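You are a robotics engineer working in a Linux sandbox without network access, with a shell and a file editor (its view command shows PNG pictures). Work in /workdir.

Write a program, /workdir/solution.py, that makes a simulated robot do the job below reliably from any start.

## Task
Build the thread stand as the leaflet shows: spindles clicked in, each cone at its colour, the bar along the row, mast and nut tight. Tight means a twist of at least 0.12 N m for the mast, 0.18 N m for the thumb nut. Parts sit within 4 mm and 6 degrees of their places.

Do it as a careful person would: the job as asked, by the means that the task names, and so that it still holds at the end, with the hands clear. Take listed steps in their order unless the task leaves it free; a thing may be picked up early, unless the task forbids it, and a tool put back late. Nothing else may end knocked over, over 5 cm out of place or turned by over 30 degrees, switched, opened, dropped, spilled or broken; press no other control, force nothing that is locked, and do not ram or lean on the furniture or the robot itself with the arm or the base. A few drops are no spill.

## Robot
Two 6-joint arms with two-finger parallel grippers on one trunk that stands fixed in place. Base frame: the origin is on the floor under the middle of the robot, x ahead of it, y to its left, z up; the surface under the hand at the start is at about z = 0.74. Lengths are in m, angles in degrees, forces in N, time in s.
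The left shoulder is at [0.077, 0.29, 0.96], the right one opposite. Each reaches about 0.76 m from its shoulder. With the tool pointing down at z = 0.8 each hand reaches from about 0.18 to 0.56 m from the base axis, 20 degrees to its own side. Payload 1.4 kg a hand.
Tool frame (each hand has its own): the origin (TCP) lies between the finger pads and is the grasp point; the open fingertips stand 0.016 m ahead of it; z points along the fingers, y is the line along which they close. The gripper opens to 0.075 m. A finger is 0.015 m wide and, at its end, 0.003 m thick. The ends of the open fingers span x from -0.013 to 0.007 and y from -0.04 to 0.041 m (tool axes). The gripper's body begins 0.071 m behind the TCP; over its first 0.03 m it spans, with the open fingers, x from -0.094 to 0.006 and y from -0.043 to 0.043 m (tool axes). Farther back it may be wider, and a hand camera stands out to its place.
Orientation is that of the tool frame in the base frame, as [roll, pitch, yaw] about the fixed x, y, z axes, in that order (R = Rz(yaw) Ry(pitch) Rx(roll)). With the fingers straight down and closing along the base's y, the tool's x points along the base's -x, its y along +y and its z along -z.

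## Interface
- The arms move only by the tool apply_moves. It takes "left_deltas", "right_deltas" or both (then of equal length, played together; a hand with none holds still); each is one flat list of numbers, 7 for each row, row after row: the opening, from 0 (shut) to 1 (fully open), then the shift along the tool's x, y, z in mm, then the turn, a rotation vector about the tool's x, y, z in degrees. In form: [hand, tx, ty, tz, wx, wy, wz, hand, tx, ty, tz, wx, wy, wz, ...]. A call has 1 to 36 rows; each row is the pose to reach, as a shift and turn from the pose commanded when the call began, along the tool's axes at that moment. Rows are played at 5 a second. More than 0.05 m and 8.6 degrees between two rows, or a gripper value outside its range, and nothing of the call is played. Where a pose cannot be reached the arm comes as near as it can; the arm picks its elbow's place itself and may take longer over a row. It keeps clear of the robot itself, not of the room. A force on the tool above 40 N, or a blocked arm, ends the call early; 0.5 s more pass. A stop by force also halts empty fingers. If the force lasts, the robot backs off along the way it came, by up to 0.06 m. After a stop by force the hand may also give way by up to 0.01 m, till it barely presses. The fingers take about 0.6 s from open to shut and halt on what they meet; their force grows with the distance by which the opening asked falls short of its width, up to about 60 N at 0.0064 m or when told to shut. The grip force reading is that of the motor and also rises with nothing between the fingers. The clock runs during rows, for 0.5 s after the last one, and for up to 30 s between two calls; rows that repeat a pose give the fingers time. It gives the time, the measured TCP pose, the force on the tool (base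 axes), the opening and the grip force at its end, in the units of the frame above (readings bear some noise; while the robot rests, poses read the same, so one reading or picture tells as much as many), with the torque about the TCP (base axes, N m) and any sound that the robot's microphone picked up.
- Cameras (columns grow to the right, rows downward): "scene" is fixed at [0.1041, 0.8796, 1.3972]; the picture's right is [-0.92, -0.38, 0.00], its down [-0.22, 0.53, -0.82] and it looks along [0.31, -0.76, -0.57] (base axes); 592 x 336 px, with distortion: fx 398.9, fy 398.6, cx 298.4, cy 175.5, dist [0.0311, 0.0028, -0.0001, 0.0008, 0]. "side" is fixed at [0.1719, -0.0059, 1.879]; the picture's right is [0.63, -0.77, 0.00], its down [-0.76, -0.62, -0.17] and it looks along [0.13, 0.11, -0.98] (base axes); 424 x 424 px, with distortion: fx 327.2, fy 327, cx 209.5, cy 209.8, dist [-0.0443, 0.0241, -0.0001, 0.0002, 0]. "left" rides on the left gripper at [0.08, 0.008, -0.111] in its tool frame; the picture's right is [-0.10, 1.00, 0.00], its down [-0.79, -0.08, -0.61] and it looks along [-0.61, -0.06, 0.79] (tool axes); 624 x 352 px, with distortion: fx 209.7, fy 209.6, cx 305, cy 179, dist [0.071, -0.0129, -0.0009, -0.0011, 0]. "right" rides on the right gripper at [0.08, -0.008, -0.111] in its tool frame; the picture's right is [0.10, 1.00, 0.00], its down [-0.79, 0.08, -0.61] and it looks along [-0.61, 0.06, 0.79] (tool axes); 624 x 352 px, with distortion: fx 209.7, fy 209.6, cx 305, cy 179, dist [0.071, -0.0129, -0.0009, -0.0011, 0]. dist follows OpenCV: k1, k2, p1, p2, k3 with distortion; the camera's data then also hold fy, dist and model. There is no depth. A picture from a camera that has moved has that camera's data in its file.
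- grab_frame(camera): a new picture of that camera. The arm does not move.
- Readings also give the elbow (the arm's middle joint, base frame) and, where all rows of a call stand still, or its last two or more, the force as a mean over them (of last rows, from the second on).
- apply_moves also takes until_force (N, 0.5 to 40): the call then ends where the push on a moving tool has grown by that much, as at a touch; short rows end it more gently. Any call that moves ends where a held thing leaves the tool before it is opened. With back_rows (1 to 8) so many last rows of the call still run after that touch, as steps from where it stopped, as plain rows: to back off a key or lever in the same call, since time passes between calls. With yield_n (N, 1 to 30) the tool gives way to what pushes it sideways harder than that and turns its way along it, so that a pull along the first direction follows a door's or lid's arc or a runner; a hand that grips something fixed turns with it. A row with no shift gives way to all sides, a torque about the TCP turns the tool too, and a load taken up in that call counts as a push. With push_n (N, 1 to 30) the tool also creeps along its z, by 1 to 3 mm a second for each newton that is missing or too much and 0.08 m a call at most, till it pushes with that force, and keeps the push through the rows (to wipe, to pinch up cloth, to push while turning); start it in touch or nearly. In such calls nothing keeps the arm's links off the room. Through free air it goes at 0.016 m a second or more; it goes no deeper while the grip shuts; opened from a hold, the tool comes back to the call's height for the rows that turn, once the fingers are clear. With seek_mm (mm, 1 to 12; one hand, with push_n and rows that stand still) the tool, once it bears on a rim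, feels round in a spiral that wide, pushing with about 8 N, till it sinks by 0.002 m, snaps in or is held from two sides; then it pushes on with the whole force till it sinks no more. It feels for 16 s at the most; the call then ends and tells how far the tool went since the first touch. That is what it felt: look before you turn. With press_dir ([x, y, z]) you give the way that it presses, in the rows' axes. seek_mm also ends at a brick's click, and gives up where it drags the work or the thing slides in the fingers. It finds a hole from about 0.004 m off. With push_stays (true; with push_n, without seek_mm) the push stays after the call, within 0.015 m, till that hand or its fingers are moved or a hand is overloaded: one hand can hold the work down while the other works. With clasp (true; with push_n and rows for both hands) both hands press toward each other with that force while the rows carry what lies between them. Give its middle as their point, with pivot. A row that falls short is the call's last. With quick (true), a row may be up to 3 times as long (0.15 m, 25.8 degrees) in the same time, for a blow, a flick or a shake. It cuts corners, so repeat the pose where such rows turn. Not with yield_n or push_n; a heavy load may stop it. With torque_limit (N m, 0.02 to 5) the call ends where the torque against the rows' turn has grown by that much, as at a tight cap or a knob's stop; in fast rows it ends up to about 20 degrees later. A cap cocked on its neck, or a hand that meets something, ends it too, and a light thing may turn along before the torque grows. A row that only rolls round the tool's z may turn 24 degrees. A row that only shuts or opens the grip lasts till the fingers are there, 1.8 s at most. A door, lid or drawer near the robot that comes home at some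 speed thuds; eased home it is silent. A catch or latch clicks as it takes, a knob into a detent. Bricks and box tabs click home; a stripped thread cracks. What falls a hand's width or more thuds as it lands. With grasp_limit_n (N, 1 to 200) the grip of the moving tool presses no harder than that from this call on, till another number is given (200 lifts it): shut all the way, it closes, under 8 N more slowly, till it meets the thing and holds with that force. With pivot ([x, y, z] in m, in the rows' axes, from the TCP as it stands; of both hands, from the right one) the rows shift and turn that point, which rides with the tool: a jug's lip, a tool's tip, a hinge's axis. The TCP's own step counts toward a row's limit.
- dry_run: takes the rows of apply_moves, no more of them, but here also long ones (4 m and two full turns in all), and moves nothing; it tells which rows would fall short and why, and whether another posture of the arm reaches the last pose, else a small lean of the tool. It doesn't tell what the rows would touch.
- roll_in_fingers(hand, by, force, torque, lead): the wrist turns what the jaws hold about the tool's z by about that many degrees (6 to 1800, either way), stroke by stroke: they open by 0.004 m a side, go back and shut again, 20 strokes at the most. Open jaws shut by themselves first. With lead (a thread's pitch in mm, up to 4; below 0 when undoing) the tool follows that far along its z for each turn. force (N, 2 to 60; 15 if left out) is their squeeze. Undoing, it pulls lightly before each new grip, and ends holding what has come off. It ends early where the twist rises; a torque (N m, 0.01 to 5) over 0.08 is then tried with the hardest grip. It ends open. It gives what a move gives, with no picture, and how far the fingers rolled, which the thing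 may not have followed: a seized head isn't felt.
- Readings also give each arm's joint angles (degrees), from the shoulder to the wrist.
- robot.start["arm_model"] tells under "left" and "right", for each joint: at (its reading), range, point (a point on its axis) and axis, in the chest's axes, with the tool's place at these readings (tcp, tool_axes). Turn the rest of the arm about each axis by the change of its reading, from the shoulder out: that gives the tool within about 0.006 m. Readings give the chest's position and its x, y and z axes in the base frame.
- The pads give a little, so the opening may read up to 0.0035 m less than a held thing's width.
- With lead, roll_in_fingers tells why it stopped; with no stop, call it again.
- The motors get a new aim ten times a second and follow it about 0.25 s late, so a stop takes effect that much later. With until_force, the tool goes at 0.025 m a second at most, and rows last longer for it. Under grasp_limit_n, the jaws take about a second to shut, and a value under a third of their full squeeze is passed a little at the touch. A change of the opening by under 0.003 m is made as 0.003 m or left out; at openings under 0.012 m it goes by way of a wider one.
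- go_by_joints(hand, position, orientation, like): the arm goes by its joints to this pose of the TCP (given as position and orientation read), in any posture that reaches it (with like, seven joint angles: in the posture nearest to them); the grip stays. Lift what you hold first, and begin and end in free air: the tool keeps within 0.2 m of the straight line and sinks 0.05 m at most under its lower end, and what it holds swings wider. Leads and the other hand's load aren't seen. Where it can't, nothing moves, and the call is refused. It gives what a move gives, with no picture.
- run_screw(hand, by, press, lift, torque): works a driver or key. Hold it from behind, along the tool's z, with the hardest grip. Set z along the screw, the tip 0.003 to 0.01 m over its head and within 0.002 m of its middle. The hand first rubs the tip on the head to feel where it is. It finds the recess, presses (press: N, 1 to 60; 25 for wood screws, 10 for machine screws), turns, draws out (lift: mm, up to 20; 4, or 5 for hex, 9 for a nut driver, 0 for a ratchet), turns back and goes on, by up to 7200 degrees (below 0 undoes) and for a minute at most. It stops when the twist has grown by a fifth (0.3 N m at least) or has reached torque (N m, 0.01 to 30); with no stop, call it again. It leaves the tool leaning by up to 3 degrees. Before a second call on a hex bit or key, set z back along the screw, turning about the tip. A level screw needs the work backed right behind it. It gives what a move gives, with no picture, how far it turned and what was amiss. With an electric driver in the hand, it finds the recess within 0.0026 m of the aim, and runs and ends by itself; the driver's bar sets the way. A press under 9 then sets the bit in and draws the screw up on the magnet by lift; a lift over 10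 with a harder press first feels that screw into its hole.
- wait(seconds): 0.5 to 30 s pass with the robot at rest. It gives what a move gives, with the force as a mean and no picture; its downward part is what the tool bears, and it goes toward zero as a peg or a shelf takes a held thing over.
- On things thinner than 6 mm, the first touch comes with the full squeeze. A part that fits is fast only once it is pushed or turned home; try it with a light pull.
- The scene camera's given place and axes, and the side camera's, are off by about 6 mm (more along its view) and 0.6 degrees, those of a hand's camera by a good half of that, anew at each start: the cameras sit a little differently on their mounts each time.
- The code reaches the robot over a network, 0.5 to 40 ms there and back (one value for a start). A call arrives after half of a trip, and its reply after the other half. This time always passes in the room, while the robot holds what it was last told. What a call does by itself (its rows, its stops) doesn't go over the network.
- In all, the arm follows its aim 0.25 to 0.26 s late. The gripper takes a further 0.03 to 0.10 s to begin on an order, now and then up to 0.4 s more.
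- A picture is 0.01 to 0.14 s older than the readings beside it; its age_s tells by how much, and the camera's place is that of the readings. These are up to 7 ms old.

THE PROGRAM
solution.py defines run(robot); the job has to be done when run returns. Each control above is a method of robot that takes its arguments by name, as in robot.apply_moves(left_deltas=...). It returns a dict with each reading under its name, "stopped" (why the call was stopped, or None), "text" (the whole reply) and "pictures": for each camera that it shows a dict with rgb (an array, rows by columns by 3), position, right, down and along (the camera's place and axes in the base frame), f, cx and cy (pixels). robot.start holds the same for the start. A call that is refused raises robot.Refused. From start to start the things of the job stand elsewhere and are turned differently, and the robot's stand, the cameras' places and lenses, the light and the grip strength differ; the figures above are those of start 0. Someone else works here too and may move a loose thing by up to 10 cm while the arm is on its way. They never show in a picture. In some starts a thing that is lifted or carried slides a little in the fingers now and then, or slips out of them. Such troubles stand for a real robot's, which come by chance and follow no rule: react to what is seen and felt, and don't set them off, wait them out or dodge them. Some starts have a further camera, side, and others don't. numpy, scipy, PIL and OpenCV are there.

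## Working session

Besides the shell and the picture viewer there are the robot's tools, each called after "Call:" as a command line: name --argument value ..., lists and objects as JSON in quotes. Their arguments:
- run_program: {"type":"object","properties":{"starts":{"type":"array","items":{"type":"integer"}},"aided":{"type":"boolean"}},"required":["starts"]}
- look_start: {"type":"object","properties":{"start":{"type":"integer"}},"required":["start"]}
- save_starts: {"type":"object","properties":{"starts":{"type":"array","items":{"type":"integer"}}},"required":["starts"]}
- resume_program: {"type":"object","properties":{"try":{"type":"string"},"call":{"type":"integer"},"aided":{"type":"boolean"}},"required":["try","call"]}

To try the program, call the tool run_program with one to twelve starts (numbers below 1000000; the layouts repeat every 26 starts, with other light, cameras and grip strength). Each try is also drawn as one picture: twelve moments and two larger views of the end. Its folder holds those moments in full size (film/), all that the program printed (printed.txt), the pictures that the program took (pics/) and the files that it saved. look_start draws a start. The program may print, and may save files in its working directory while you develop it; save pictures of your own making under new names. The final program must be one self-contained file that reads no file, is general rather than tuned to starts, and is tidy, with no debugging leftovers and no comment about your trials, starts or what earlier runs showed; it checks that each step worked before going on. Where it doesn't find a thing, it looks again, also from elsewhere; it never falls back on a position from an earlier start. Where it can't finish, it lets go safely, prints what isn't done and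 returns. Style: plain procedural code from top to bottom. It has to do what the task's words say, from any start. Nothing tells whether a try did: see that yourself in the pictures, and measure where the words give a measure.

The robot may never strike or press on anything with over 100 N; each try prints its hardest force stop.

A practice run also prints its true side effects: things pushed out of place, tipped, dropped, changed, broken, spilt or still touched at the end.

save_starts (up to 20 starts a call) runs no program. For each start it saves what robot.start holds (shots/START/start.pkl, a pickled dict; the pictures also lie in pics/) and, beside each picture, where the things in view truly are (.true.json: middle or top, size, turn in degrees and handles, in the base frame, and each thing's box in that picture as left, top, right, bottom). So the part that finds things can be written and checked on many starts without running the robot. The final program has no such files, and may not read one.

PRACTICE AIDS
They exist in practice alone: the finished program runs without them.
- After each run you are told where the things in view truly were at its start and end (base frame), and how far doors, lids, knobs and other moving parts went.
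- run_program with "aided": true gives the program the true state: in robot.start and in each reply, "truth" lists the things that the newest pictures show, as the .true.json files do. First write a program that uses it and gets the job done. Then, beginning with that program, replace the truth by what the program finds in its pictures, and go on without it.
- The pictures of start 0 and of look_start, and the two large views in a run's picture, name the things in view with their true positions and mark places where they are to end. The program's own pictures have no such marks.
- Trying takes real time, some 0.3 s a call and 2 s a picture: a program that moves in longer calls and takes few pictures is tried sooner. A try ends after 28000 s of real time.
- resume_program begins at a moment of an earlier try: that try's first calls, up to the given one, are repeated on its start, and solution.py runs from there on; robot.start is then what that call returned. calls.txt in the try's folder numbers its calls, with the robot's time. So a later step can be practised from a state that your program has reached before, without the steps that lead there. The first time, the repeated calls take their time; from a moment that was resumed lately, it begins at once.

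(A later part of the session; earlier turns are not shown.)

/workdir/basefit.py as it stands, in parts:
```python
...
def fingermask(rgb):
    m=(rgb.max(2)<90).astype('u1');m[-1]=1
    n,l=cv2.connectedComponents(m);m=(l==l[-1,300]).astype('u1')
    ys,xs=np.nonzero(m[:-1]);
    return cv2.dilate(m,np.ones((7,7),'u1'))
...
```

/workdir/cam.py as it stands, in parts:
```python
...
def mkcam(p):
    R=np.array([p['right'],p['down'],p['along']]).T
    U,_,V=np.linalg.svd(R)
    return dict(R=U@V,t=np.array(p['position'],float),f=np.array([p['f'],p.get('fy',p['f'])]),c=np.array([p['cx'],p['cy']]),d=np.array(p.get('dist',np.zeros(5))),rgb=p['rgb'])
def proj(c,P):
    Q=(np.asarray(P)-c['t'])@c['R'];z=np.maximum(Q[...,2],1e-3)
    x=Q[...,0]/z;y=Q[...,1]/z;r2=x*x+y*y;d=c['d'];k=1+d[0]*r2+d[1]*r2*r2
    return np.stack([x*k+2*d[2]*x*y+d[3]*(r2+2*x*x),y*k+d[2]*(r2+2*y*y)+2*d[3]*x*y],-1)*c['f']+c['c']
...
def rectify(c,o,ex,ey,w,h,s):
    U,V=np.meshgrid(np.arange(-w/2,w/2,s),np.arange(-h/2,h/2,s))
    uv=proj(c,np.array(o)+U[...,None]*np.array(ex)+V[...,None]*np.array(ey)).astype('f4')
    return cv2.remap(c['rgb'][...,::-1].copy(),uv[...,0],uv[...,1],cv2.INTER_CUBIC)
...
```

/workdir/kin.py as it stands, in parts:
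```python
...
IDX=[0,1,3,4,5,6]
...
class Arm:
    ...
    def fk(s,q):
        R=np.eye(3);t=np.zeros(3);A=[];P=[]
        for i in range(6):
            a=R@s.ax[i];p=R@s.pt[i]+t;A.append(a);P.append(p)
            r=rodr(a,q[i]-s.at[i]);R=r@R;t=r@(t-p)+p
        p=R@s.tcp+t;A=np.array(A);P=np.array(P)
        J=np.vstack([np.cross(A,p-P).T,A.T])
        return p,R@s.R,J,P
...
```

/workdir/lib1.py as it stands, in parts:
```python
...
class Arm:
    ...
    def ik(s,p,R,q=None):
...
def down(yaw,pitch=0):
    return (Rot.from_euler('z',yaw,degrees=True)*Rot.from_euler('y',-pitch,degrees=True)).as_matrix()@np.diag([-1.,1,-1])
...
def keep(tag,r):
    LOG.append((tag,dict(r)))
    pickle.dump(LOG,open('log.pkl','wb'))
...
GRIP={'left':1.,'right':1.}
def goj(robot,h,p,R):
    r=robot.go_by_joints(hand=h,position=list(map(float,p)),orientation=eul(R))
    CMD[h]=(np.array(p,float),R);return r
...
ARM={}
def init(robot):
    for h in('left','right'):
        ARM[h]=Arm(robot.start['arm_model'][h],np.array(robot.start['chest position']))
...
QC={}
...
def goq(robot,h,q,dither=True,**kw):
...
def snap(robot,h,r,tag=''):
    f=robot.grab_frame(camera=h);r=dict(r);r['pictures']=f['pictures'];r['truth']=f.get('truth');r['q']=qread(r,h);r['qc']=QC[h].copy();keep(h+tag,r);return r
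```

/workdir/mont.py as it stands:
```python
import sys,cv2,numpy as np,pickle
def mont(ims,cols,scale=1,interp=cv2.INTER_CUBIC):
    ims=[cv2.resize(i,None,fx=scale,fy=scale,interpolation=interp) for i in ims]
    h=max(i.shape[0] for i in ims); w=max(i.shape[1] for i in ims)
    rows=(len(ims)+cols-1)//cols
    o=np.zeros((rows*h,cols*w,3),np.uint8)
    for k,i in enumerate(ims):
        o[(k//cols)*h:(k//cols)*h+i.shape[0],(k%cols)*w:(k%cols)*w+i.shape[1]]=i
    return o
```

View /workdir/v/a.png

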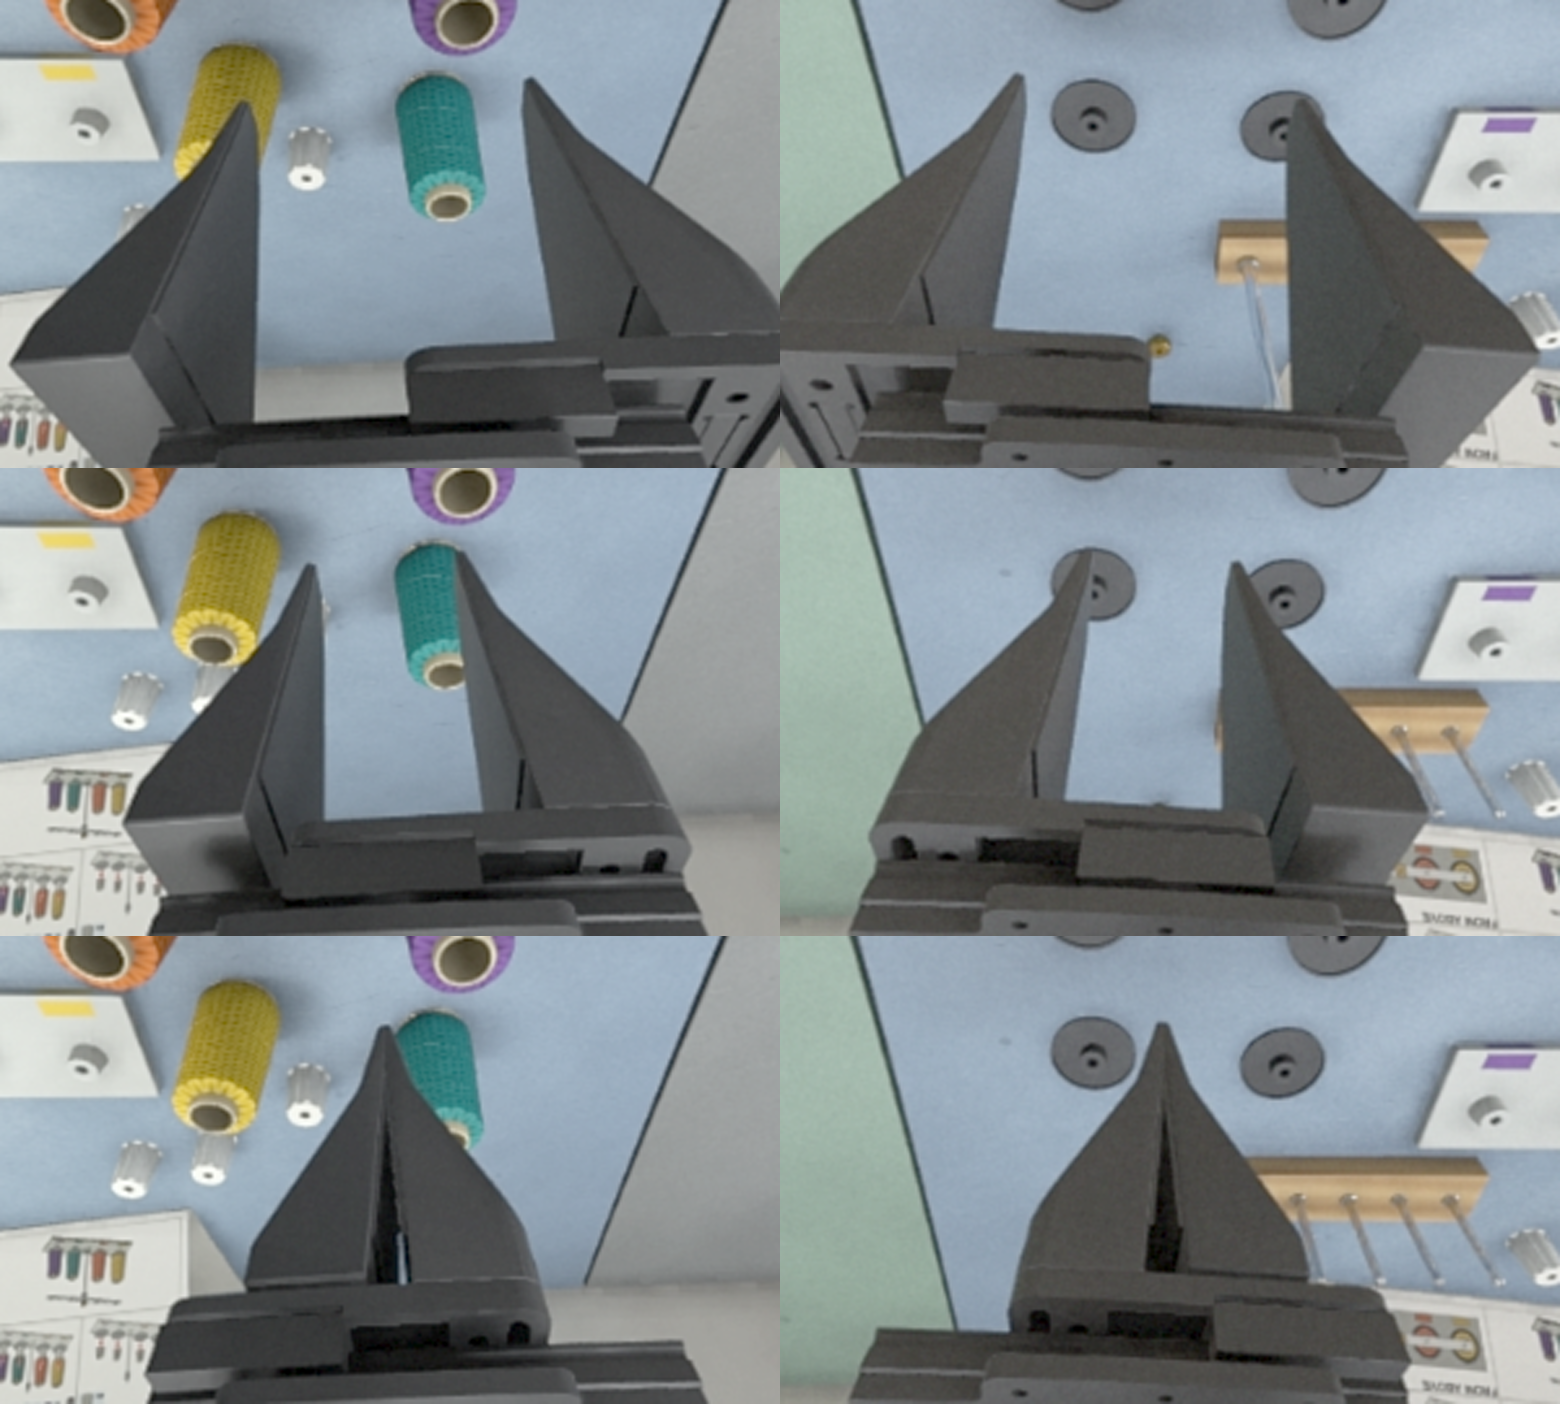

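```bash
cd /workdir; cat lib1.py > solution.py; cat >> solution.py <<'E'
def at(robot,h,p,R,tag='',g=None,pic=True):
    q,e=ARM[h].ik(np.array(p),R,QC[h])
    if e>5e-4: print('skip',h,p,e);return
    if g is not None:GRIP[h]=g
    r=goq(robot,h,q,dither=pic)
    if pic: snap(robot,h,r,tag)
def run(robot):
    init(robot);keep('start',robot.start)
    home={'left':[0.27,0.4,0.98],'right':[0.27,-0.4,0.98]}
    for h in home:
        goj(robot,h,home[h],down(0,0));QC[h]=ARM[h].ik(np.array(home[h]),down(0,0))[0]
    at(robot,'right',[0.36,-0.08,0.92],down(0,0),pic=False)
    at(robot,'left',[0.36,0.10,0.98],down(-90,45),'_g')
    at(robot,'left',[0.36,0.16,1.08],down(-90,45),'_g')
    at(robot,'left',[0.36,0.12,0.98],down(-90,45),pic=False)
    at(robot,'right',[0.36,-0.08,0.92],down(90,0),pic=False)
    at(robot,'left',[0.36,0.16,1.05],down(-90,45),'_g')
    at(robot,'right',[0.36,-0.08,0.92],down(90,0),pic=False,g=0.1)
    at(robot,'left',[0.36,0.16,1.05],down(-90,45),'_g')
    at(robot,'right',[0.36,-0.08,0.92],down(0,0),pic=False,g=0.1)
    at(robot,'left',[0.36,0.04,0.97],down(-90,45),'_g')
    at(robot,'left',home['left'],down(0,0),pic=False)
    h='right';GRIP[h]=1
    for p,y,pi in [([0.38,0.0,0.92],20,10),([0.42,-0.05,0.93],10,20),([0.45,-0.12,0.95],0,30),([0.47,-0.2,0.97],20,30),([0.47,-0.2,1.04],20,30),([0.52,-0.24,1.04],30,40),([0.5,-0.08,1.04],-20,40),([0.5,-0.1,0.9],-10,30),([0.5,-0.19,0.85],10,25),([0.47,-0.26,0.82],30,20),([0.44,-0.30,0.80],0,10),([0.36,-0.27,0.80],0,30),([0.3,-0.25,0.83],0,-10)]:
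        at(robot,h,p,down(y,pi))
E
```

```text
(no output)
```

Call:
run_program --starts '[1]' --aided true

```text
start 1: the program ran to its end; ended at 125 s after 45 calls; force stops 0; side effects: none; picture: runs/010_start1/film.png
truly, at the start (base frame, m): thread stand base middle [0.42, 0.034, 0.755], turned -95.0 degrees; cone dish middle [0.612, -0.39, 0.747], turned -3.0 degrees; cone adapter middle [0.49, 0.332, 0.761], turned 42.0 degrees; yellow thread cone middle [0.413, 0.294, 0.796], turned -100.0 degrees; cone dish middle [0.452, -0.289, 0.747], turned 85.0 degrees; cone adapter middle [0.559, 0.234, 0.761], turned 79.0 degrees; orange thread cone middle [0.3, 0.273, 0.796], turned -170.0 degrees; cone dish middle [0.292, -0.207, 0.747], turned -73.0 degrees; cone adapter middle [0.571, 0.159, 0.761], turned -15.0 degrees; teal thread cone middle [0.453, 0.437, 0.796], turned -162.0 degrees; cone dish middle [0.296, -0.322, 0.747], turned -163.0 degrees; cone adapter middle [0.537, -0.014, 0.761], turned -90.0 degrees; purple thread cone middle [0.317, 0.444, 0.796], turned -152.0 degrees; thread guide bar middle [0.294, 0.025, 0.758], turned -78.0 degrees; spindle middle [0.545, -0.088, 0.799], turned -88.0 degrees; spindle middle [0.547, -0.133, 0.799], turned -88.0 degrees
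truly, at the end (base frame, m): thread stand base middle [0.42, 0.034, 0.755], turned -95.0 degrees; cone dish middle [0.612, -0.39, 0.747], turned -3.0 degrees; cone adapter middle [0.49, 0.332, 0.761], turned 42.0 degrees; yellow thread cone middle [0.413, 0.294, 0.796], turned -100.0 degrees; cone dish middle [0.452, -0.289, 0.747], turned 85.0 degrees; cone adapter middle [0.559, 0.234, 0.761], turned 79.0 degrees; orange thread cone middle [0.3, 0.273, 0.796], turned -170.0 degrees; cone dish middle [0.292, -0.207, 0.747], turned -73.0 degrees; cone adapter middle [0.571, 0.159, 0.761], turned -15.0 degrees; teal thread cone middle [0.453, 0.437, 0.796], turned -162.0 degrees; cone dish middle [0.296, -0.322, 0.747], turned -163.0 degrees; cone adapter middle [0.537, -0.014, 0.761], turned -90.0 degrees; purple thread cone middle [0.317, 0.444, 0.796], turned -152.0 degrees; thread guide bar middle [0.294, 0.025, 0.758], turned -78.0 degrees; spindle middle [0.546, -0.102, 0.799], turned -88.0 degrees; spindle middle [0.548, -0.147, 0.799], turned -88.0 degrees
```

```bash
cd /workdir; R=$(ls -d runs/*|tail -1); cat $R/printed.txt | cut -c1-300|head -20; python3 -c "
from mont import *
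L=pickle.load(open('$R/log.pkl','rb'))
ims=[(255*(r['pictures']['left']['rgb'][::-1,::-1,::-1]/255)**0.7).astype('u1') for t,r in L if t=='left_g']
cv2.imwrite(f'v/a.png',mont(ims,2,1.4))
"
```

```text
(no output)
```

View /workdir/v/a.png

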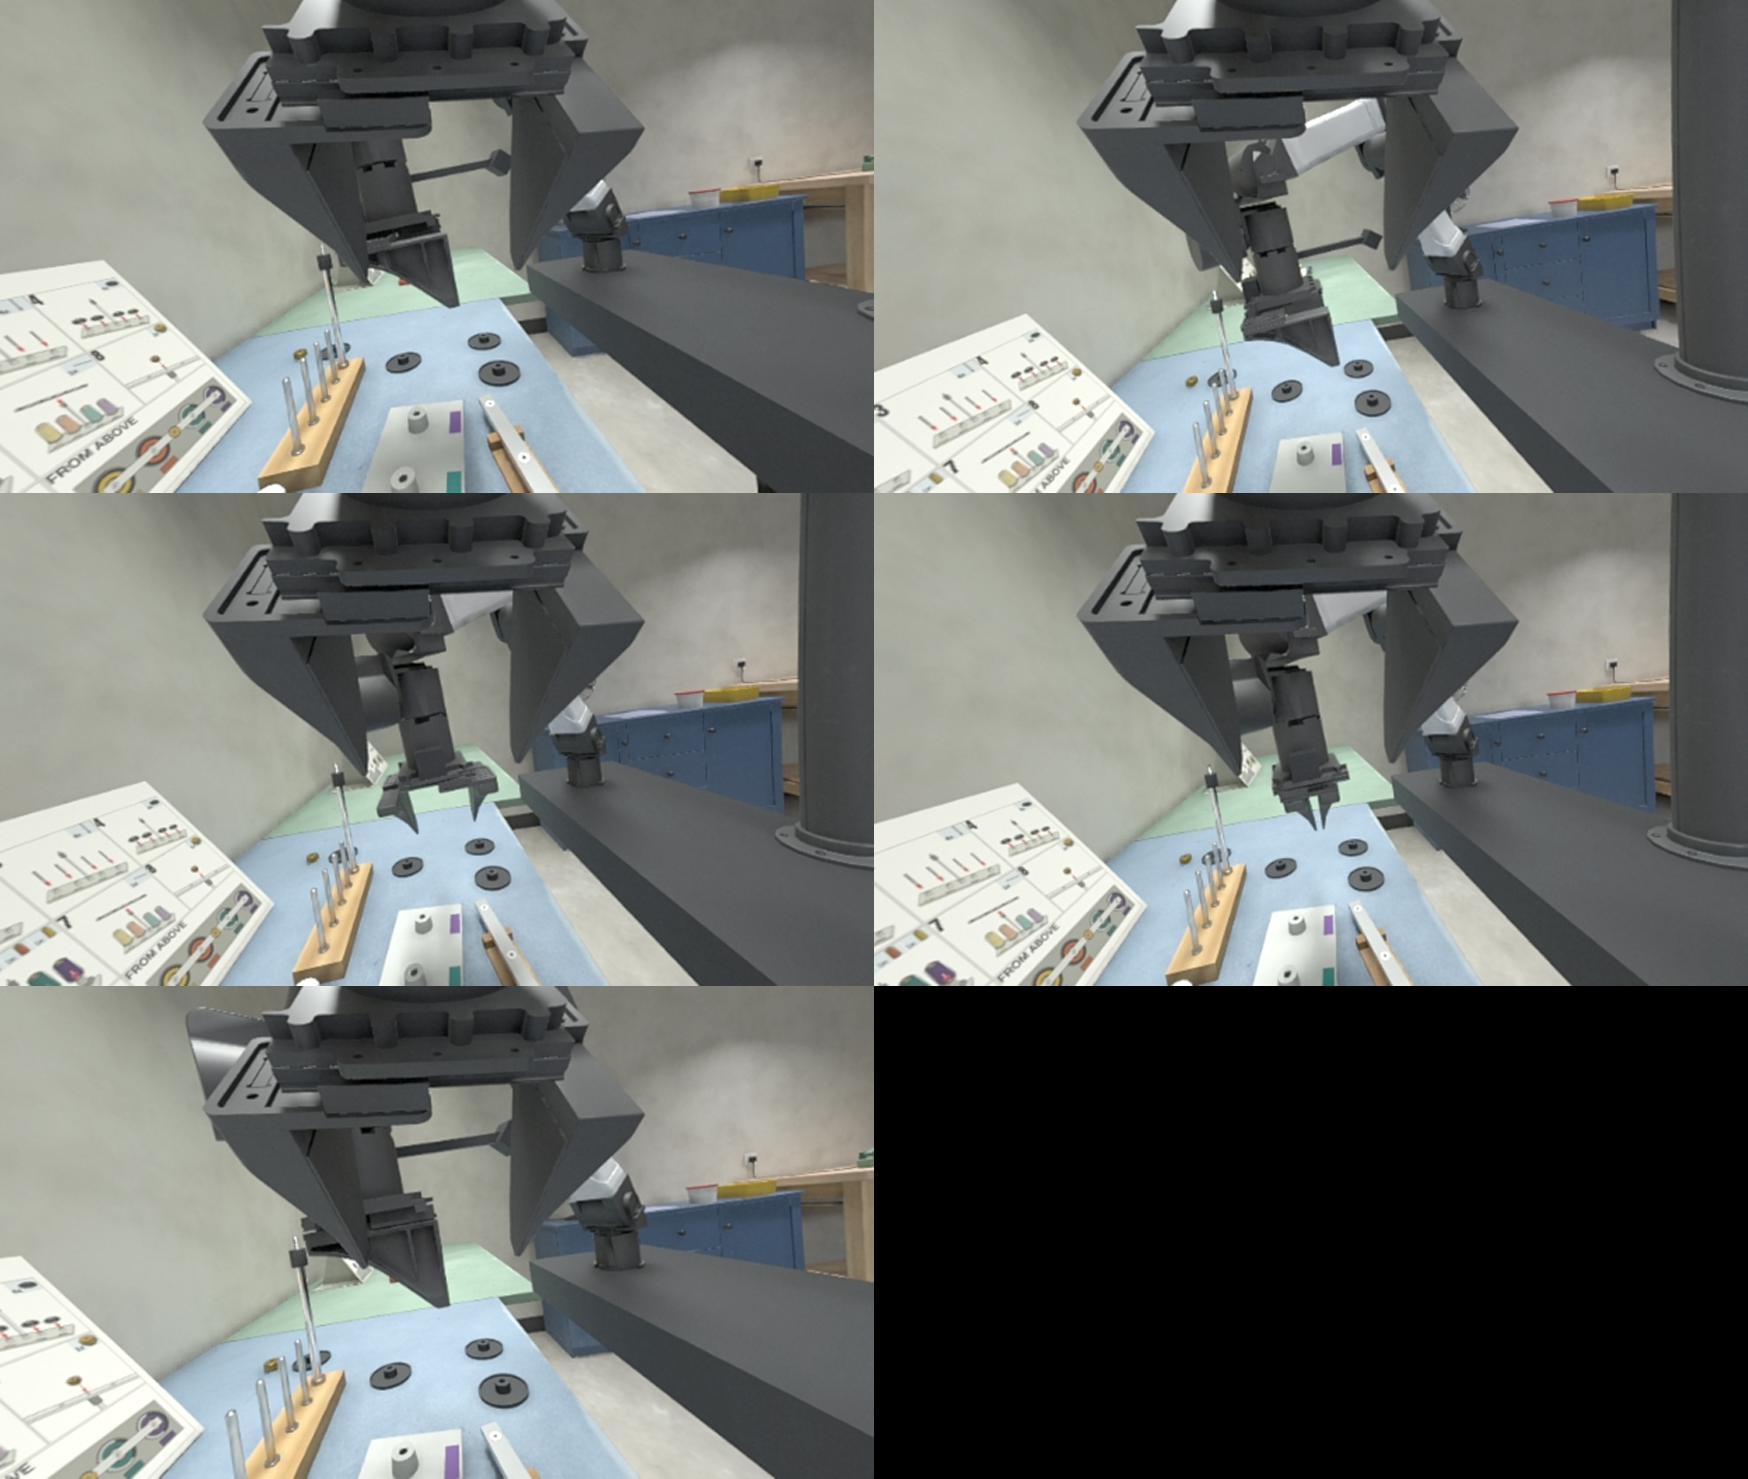

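```bash
cd /workdir; export OMP_NUM_THREADS=1 OPENBLAS_NUM_THREADS=1; cat > cal2.py <<'E'
from basefit import *
from kin import *
def gtorque(A,q):
    p,R,J,P=A.fk(q)
    pts=[(P[1]+P[2])/2,(P[2]+P[3])/2,P[4],P[5],p+R@[-0.04,0,-0.1]];m=[1.2,1.0,0.4,0.4,0.7];upto=[2,3,4,5,6]
    t=np.zeros(6)
    for x,mm,u in zip(pts,m,upto):
        for j in range(u): t[j]+=J[3:,j]@np.cross(x-P[j],[0,0,-9.81*mm])
    return t
K=np.radians([0,0.11,0.11,0.55,0.8,0])
def truepose(M,q): 
    p,R,_,_=M['A'].fk(q+M['x'][:6]+K*gtorque(M['A'],q));return p,R
def truecam(M,r,h):
    p,R=truepose(M,r['q']);x=M['x']
    return dict(mkcam(r['pictures'][h]),R=R@M['Rm']@Rot.from_rotvec(x[9:12]).as_matrix(),t=p+R@(M['tm']+x[6:9]))
if __name__=='__main__':
  O=pickle.load(open('cal.pkl','rb'));MM={}
  for s in(1,5,17):
    st=pickle.load(open(f'runs/009_start{s}/log.pkl','rb'))[0][1]
    for h in('left','right'):
        A=Arm(st['arm_model'][h],np.array(st['chest position']))
        Os=[o for o in O if o['s']==s and o['h']==h and o['good']>125]
        b=Os[0]['b'];Rb=Rot.from_euler('z',b['yaw'],degrees=True).as_matrix();ob=np.array(b['centre'][:2]+[0.74])
        for o in Os:
            o['Rt']=Rb@o['c']['R'];o['tt']=Rb@o['c']['t']+ob;o['R0']=Rb@o['c0']['R'];o['t0']=Rb@o['c0']['t']+ob;o['tau']=gtorque(A,o['qj'])
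            p,R,_,_=A.fk(o['qj']);o['Rm']=R.T@o['R0'];o['tm']=R.T@(o['t0']-p)
        Rm=Rot.from_matrix([o['Rm'] for o in Os]).mean().as_matrix();tm=np.mean([o['tm'] for o in Os],0)
        def F(x):
            out=[]
            for o in Os:
                p,R,_,_=A.fk(o['qj']+x[:6]+K*o['tau'])
                Rc=R@Rm@Rot.from_rotvec(x[9:12]).as_matrix();tc=p+R@(tm+x[6:9])
                dR=Rot.from_matrix(Rc@o['Rt'].T)
                out.append(np.r_[(dR.apply(ob-o['tt'])+tc-ob)*1000,(dR.as_rotvec()-[0,0,x[12]])*57.3*4])
            return np.r_[np.concatenate(out),x[:6]*20,x[6:9]*200,x[9:12]*100,x[12]*200]
        r=least_squares(F,np.zeros(13),x_scale=0.01,loss='soft_l1');x=r.x
        print(s,h,np.round(r.fun[:-13].reshape(-1,6).std(0)/[1,1,1,4,4,4],2),np.round(np.degrees(x[:6]),2),np.round(x[6:9]*1000,1),np.round(np.degrees(x[9:]),2),np.round(Rm,4).tolist() if s==1 else '')
        MM[s,h]=dict(A=A,x=x,Rm=Rm,tm=tm)
  pickle.dump(MM,open('models.pkl','wb'))
E
python3 cal2.py; cat > meas.py <<'E'
from cal2 import *
MM=pickle.load(open('models.pkl','rb'))
def grid(im,w,h,s,step=0.01,z0=0):
    im=im.copy()
    for k in range(int(-w/2/step),int(w/2/step)+1):
        x=int(round((k*step+w/2)/s));im[:8 if k%5 else 16,min(x,im.shape[1]-1)]=(0,0,255)
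        if k%5==0: im[::6,min(x,im.shape[1]-1)]=(0,0,255)
    for k in range(int(np.ceil((z0-h/2)/step)),int((z0+h/2)/step)+1):
        y=min(int(round((h/2-(k*step-z0))/s)),im.shape[0]-1);im[y,::6 if k%5==0 else 16]=(0,0,255)
        if k%2==0:cv2.putText(im,str(int(round(k*step*1000))),(0,y+4),0,0.4,(0,0,255),1)
    return im
def sideview(c,o,w,h,s,z0,step=0.01,gam=0.7):
    d=np.array(o[:2])-c['t'][:2];d/=np.linalg.norm(d)
    im=rectify(c,[o[0],o[1],0.74+z0],[d[1],-d[0],0],[0,0,-1],w,h,s)
    return grid((255*(im/255)**gam).astype('u1'),w,h,s,step,z0)
E
python3 - <<'E'
from meas import *
L=pickle.load(open('runs/010_start1/log.pkl','rb'))
G=[r for t,r in L if t=='left_g'];A=MM[1,'right']['A'];ims=[]
for k,ex in((0,0),(4,0),(2,1),(3,1)):
    r=G[k];c=truecam(MM[1,'left'],r,'left')
    p,R=truepose(MM[1,'right'],np.radians(r['right_joint angles'])[IDX])
    y=np.sign((c['t']-p)@R[:,1])*(r['right_width']/2+0.005) if ex==0 else 0
    im=rectify(c,p+R@[0,y,-0.1] ,R[:,ex],R[:,2],0.24,0.26,0.0005)
    ims.append(grid((255*(im/255)**0.6).astype('u1'),0.24,0.26,0.0005,z0=0.1))
cv2.imwrite('v/a.png',mont(ims,4))
R=[r for t,r in L if t=='right']
cv2.imwrite('v/b.png',mont([r['pictures']['right']['rgb'][::-1,::-1,::-1].copy() for r in R[:12]],4,0.7))
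E
```

```text
1 left [3.11 2.49 3.47 0.27 0.23 0.14] [ 1.59 -3.06  3.6  -7.29 -0.88  0.95] [ 9.3  2.8 -9.6] [-1.12  0.53  0.19 -1.55] [[-0.0987, -0.7874, -0.6084], [0.9951, -0.0771, -0.0616], [0.0016, -0.6115, 0.7912]]
1 right [0.99 1.78 2.45 0.18 0.18 0.17] [-1.31 -0.04 -1.42  2.14 -0.66 -2.76] [1.9 0.  6. ] [-0.03 -0.08 -0.17 -0.75] [[0.0958, -0.788, -0.6082], [0.9954, 0.0765, 0.0576], [0.0011, -0.6109, 0.7917]]
5 left [0.76 0.95 0.67 0.31 0.18 0.16] [ 0.57 -1.95  0.88 -1.78  1.11  1.18] [-1.3 -1.3  4.7] [-0.13  0.48  0.31 -0.08] 
5 right [0.97 1.06 1.16 0.29 0.18 0.18] [ 0.18 -1.64  0.68 -2.   -0.58  1.43] [3.6 1.  3.4] [-0.58 -0.29 -0.18  0.07] 
17 left [0.87 1.04 1.17 0.36 0.18 0.17] [ 0.01 -2.09  1.26 -2.8  -1.54 -2.59] [-0.5 -4.2  3.9] [-0.75 -0.06  0.18 -0.74] 
17 right [0.89 1.36 1.14 0.19 0.19 0.19] [-0.93 -1.15 -0.08  0.37 -0.74  0.3 ] [ 2.4  1.5 -0.6] [-0.24 -0.29 -0.27 -0.7 ] 
```

View /workdir/v/a.png

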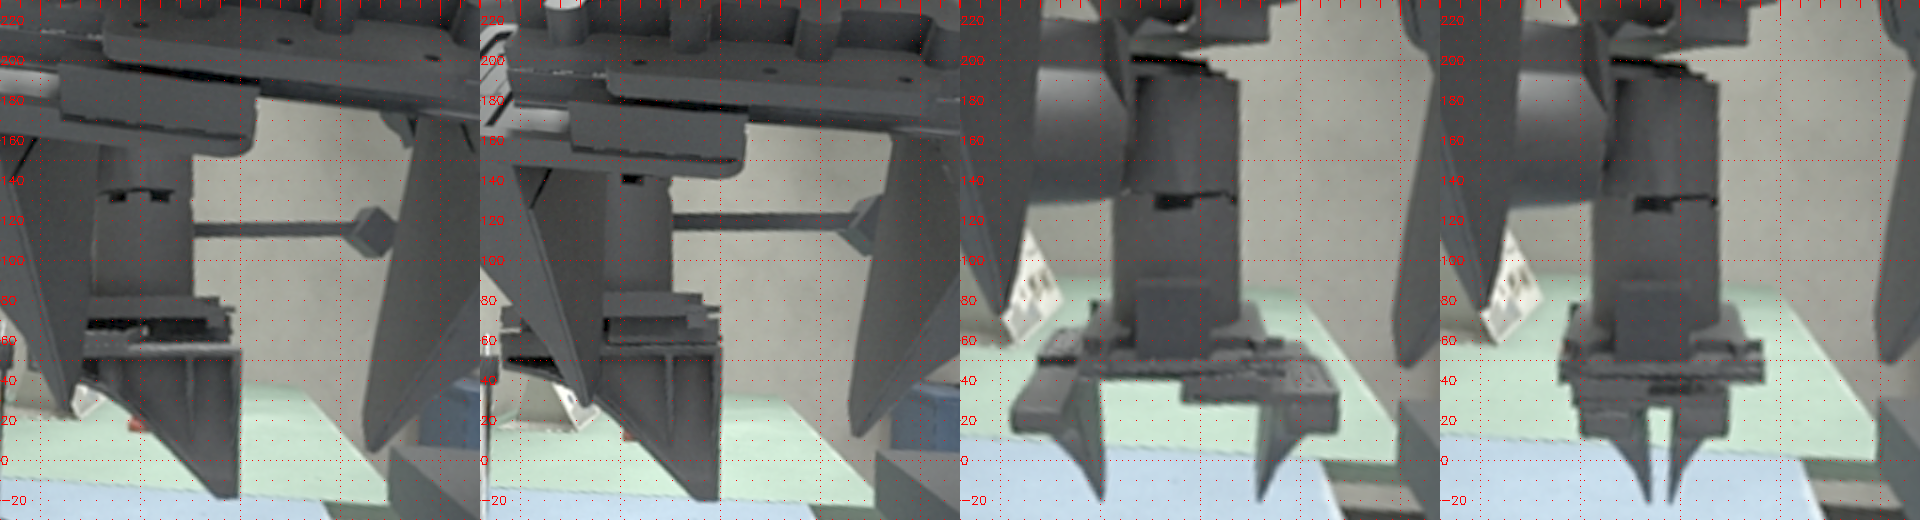

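View /workdir/v/b.png

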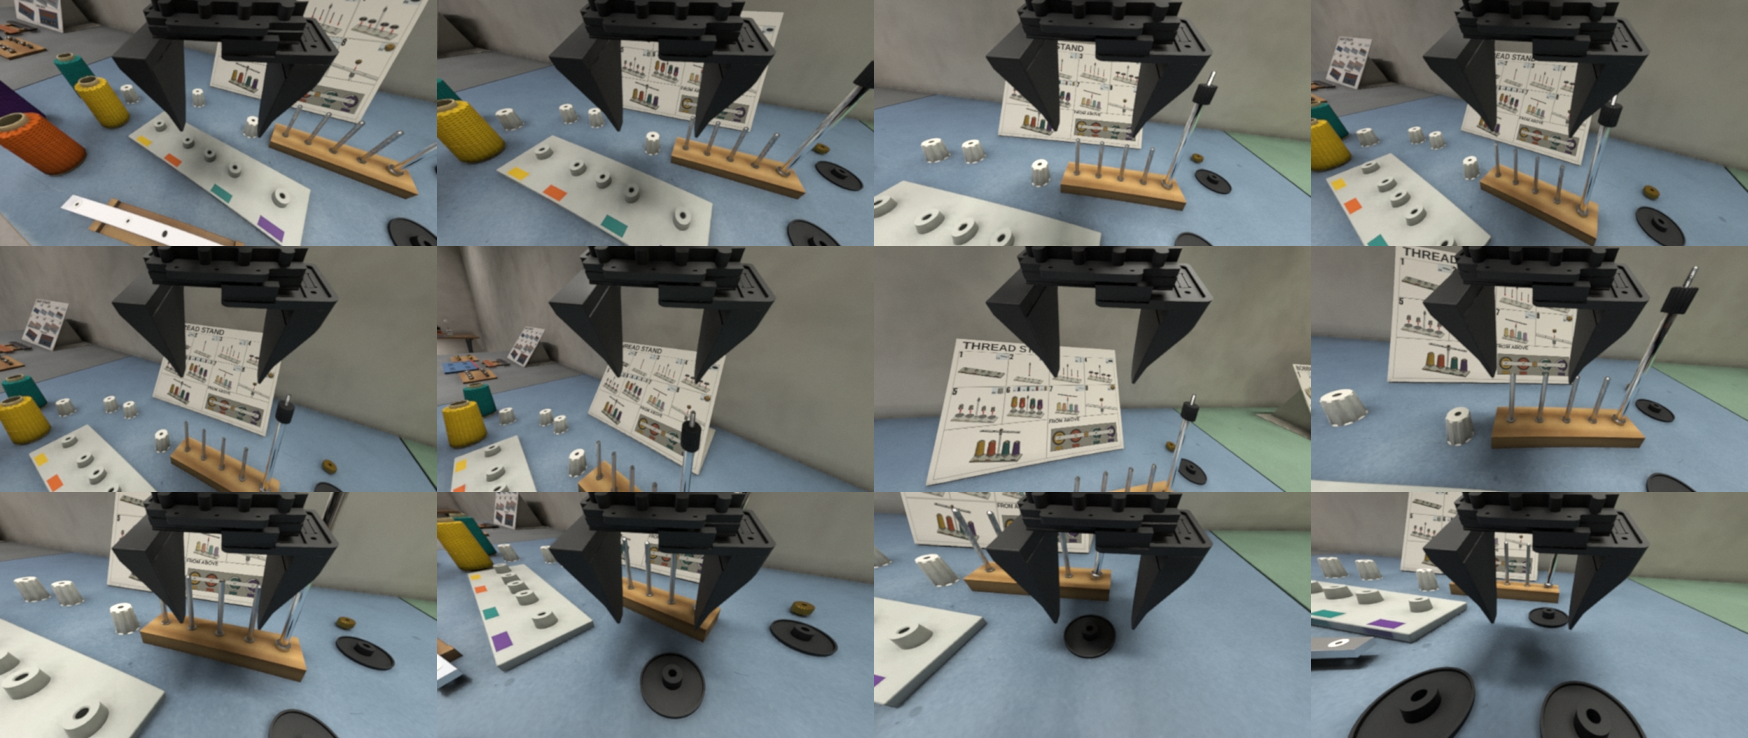

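```bash
cd /workdir; export OMP_NUM_THREADS=1 OPENBLAS_NUM_THREADS=1; sed -i "s/tc=p+R@(tm+x\[6:9\])/tc=p+x[13:16]+R@(tm+x[6:9])/; s/x\[12\]\*200\]/x[12]*200,x[13:]*50]/; s/np.zeros(13)/np.zeros(16)/; s/:-13\]/:-16]/; s/np.round(np.degrees(x\[9:\]),2),.*$/np.round(np.degrees(x[9:13]),2),np.round(x[13:]*1000,1))/; s/K\*gtorque(M\['A'\],q));return p,R/K*gtorque(M['A'],q));return p+M['x'][13:],R/" cal2.py; python3 cal2.py; python3 - <<'E'
from meas import *
L=pickle.load(open('runs/010_start1/log.pkl','rb'))
R=[r for t,r in L if t=='right'];ims=[]
for r in R: print([t['centre'] for t in r['truth'] if t['name']=='spindle'][:1],end=' ')
s0=np.array([0.545,-0.088]);u=np.array([np.cos(np.radians(-88)),np.sin(np.radians(-88))])
for k in(2,3,7):
    c=truecam(MM[1,'right'],R[k],'right')
    im=rectify(c,np.r_[s0+0.09*u,0.74+0.13],np.r_[u,0],[0,0,-1],0.28,0.30,0.0005)
    ims.append(grid(im,0.28,0.30,0.0005,z0=0.13))
for k in(2,3,7):
    c=truecam(MM[1,'right'],R[k],'right')
    im=rectify(c,np.r_[s0+0.09*u,0.74+0.025],np.r_[u,0],[-u[1]*-1,-u[0],0],0.28,0.12,0.0005)
    ims.append(grid(im,0.28,0.12,0.0005,z0=0))
cv2.imwrite('v/a.png',mont(ims,3)[:840])
E
```

```text
1 left [0.67 1.01 0.82 0.23 0.2  0.15] [-0.39 -1.58 -0.34 -5.13 -0.99  0.72] [ 6.7 -2.   0.5] [-0.96  0.4   0.35 -0.02] [-21.5  -0.7  -0.8]
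1 right [0.7  0.99 0.66 0.16 0.16 0.16] [-0.02 -1.62  0.31  2.2  -0.66 -2.23] [ 4.1 -1.4  2. ] [-0.17 -0.15 -0.16 -0.02] [14.9  0.5 -4.9]
5 left [0.65 0.99 0.69 0.32 0.18 0.16] [ 0.45 -2.01  0.54 -1.36  1.12  1.14] [-1.6 -1.   3.6] [-0.15  0.46  0.29  0.  ] [-0.4 -1.2 -3. ]
5 right [0.73 1.13 1.01 0.25 0.17 0.19] [-0.19 -1.43 -0.08 -1.64 -0.64  1.16] [2.3 1.9 3.8] [-0.45 -0.27 -0.22  0.  ] [-4.  -0.9 -2.1]
17 left [0.75 1.19 0.98 0.33 0.17 0.18] [-0.81 -1.91  0.6  -2.42 -1.53 -2.68] [-1.8 -4.7  4. ] [-0.67 -0.07  0.17 -0.02] [-6.2 -3.7 -2.2]
17 right [0.76 1.18 0.72 0.19 0.16 0.19] [ 0.   -1.78  0.28  0.81 -0.66  0.52] [ 3.3  0.6 -3.7] [-0.36 -0.28 -0.21 -0.02] [ 8.6 -2.1 -4.8]
[[0.545, -0.088, 0.799]] [[0.545, -0.088, 0.799]] [[0.545, -0.088, 0.799]] [[0.545, -0.088, 0.799]] [[0.545, -0.088, 0.799]] [[0.545, -0.088, 0.799]] [[0.545, -0.088, 0.799]] [[0.545, -0.088, 0.799]] [[0.545, -0.088, 0.799]] [[0.545, -0.088, 0.799]] [[0.546, -0.102, 0.799]] [[0.546, -0.102, 0.799]] [[0.546, -0.102, 0.799]] 
```

View /workdir/v/a.png

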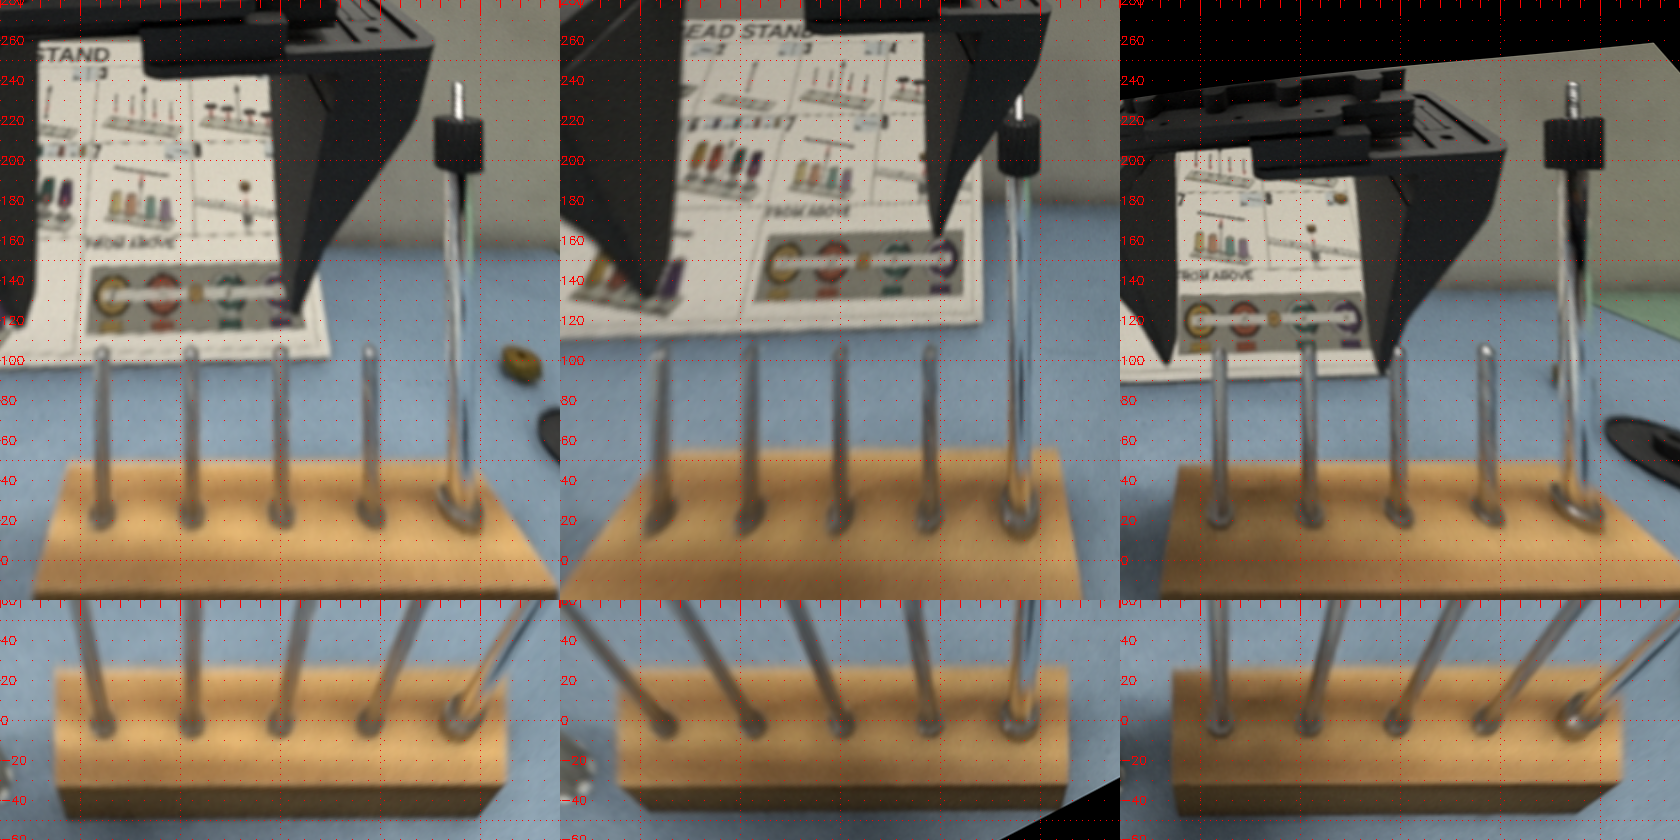

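```bash
cd /workdir; export OMP_NUM_THREADS=1 OPENBLAS_NUM_THREADS=1; python3 - <<'E'
from meas import *
V=[]
for s,run in((1,'009'),(5,'009'),(17,'009'),(1,'010')):
    L=pickle.load(open(f'runs/{run}_start{s}/log.pkl','rb'))
    T=L[0][1]['truth']
    for t,r in L[1:]:
        h=t.split('_')[0];V.append((truecam(MM[s,h],r,h),T,s))
def best(name,z,lo,hi,n):
    out=[]
    for c,T,s in V:
        m=fingermask(c['rgb']) if 0 else None
        for t in T:
            if name in t['name']:
                p=np.array(t['centre']);uv=proj(c,p);d=p-c['t'];el=np.degrees(np.arcsin(-d[2]/np.linalg.norm(d)))
                if 50<uv[0]<574 and 30<uv[1]<(150 if abs(uv[0]-305)<170 else 300) and lo<el<hi and d@c['R'][:,2]>0: out.append((d@c['R'][:,2],c,t))
    out.sort(key=lambda x:x[0]);return out[:n]
ims=[]
for d,c,t in best('dish',0,10,38,2): ims.append(sideview(c,t['centre'],0.08,0.08,0.0002,0.01))
for d,c,t in best('dish',0,55,90,2): ims.append(grid(rectify(c,t['centre'][:2]+[0.755],[1,0,0],[0,-1,0],0.08,0.08,0.0002),0.08,0.08,0.0002))
for d,c,t in best('adapter',0,10,38,2): ims.append(sideview(c,t['centre'],0.08,0.08,0.0002,0.02,gam=1))
for d,c,t in best('adapter',0,50,90,2): ims.append(grid(rectify(c,t['centre'][:2]+[0.782],[1,0,0],[0,-1,0],0.08,0.08,0.0002),0.08,0.08,0.0002))
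for d,c,t in best('thread cone',0,10,38,2): ims.append(sideview(c,t['centre'],0.16,0.16,0.0004,0.06,gam=1))
for d,c,t in best('thread cone',0,50,90,2): ims.append(grid(rectify(c,t['centre'][:2]+[0.853],[1,0,0],[0,-1,0],0.08,0.08,0.0002),0.08,0.08,0.0002))
cv2.imwrite('v/a.png',mont(ims,4))
ims=[]
for d,c,t in best('bar',0,40,90,12)[::3]:
    a=np.radians(t['yaw']);ims.append(grid(rectify(c,t['centre'][:2]+[0.762],[np.cos(a),np.sin(a),0],[np.sin(a),-np.cos(a),0],0.36,0.08,0.0004),0.36,0.08,0.0004))
cv2.imwrite('v/b.png',mont(ims,2))
E
```

```text
(no output)
```

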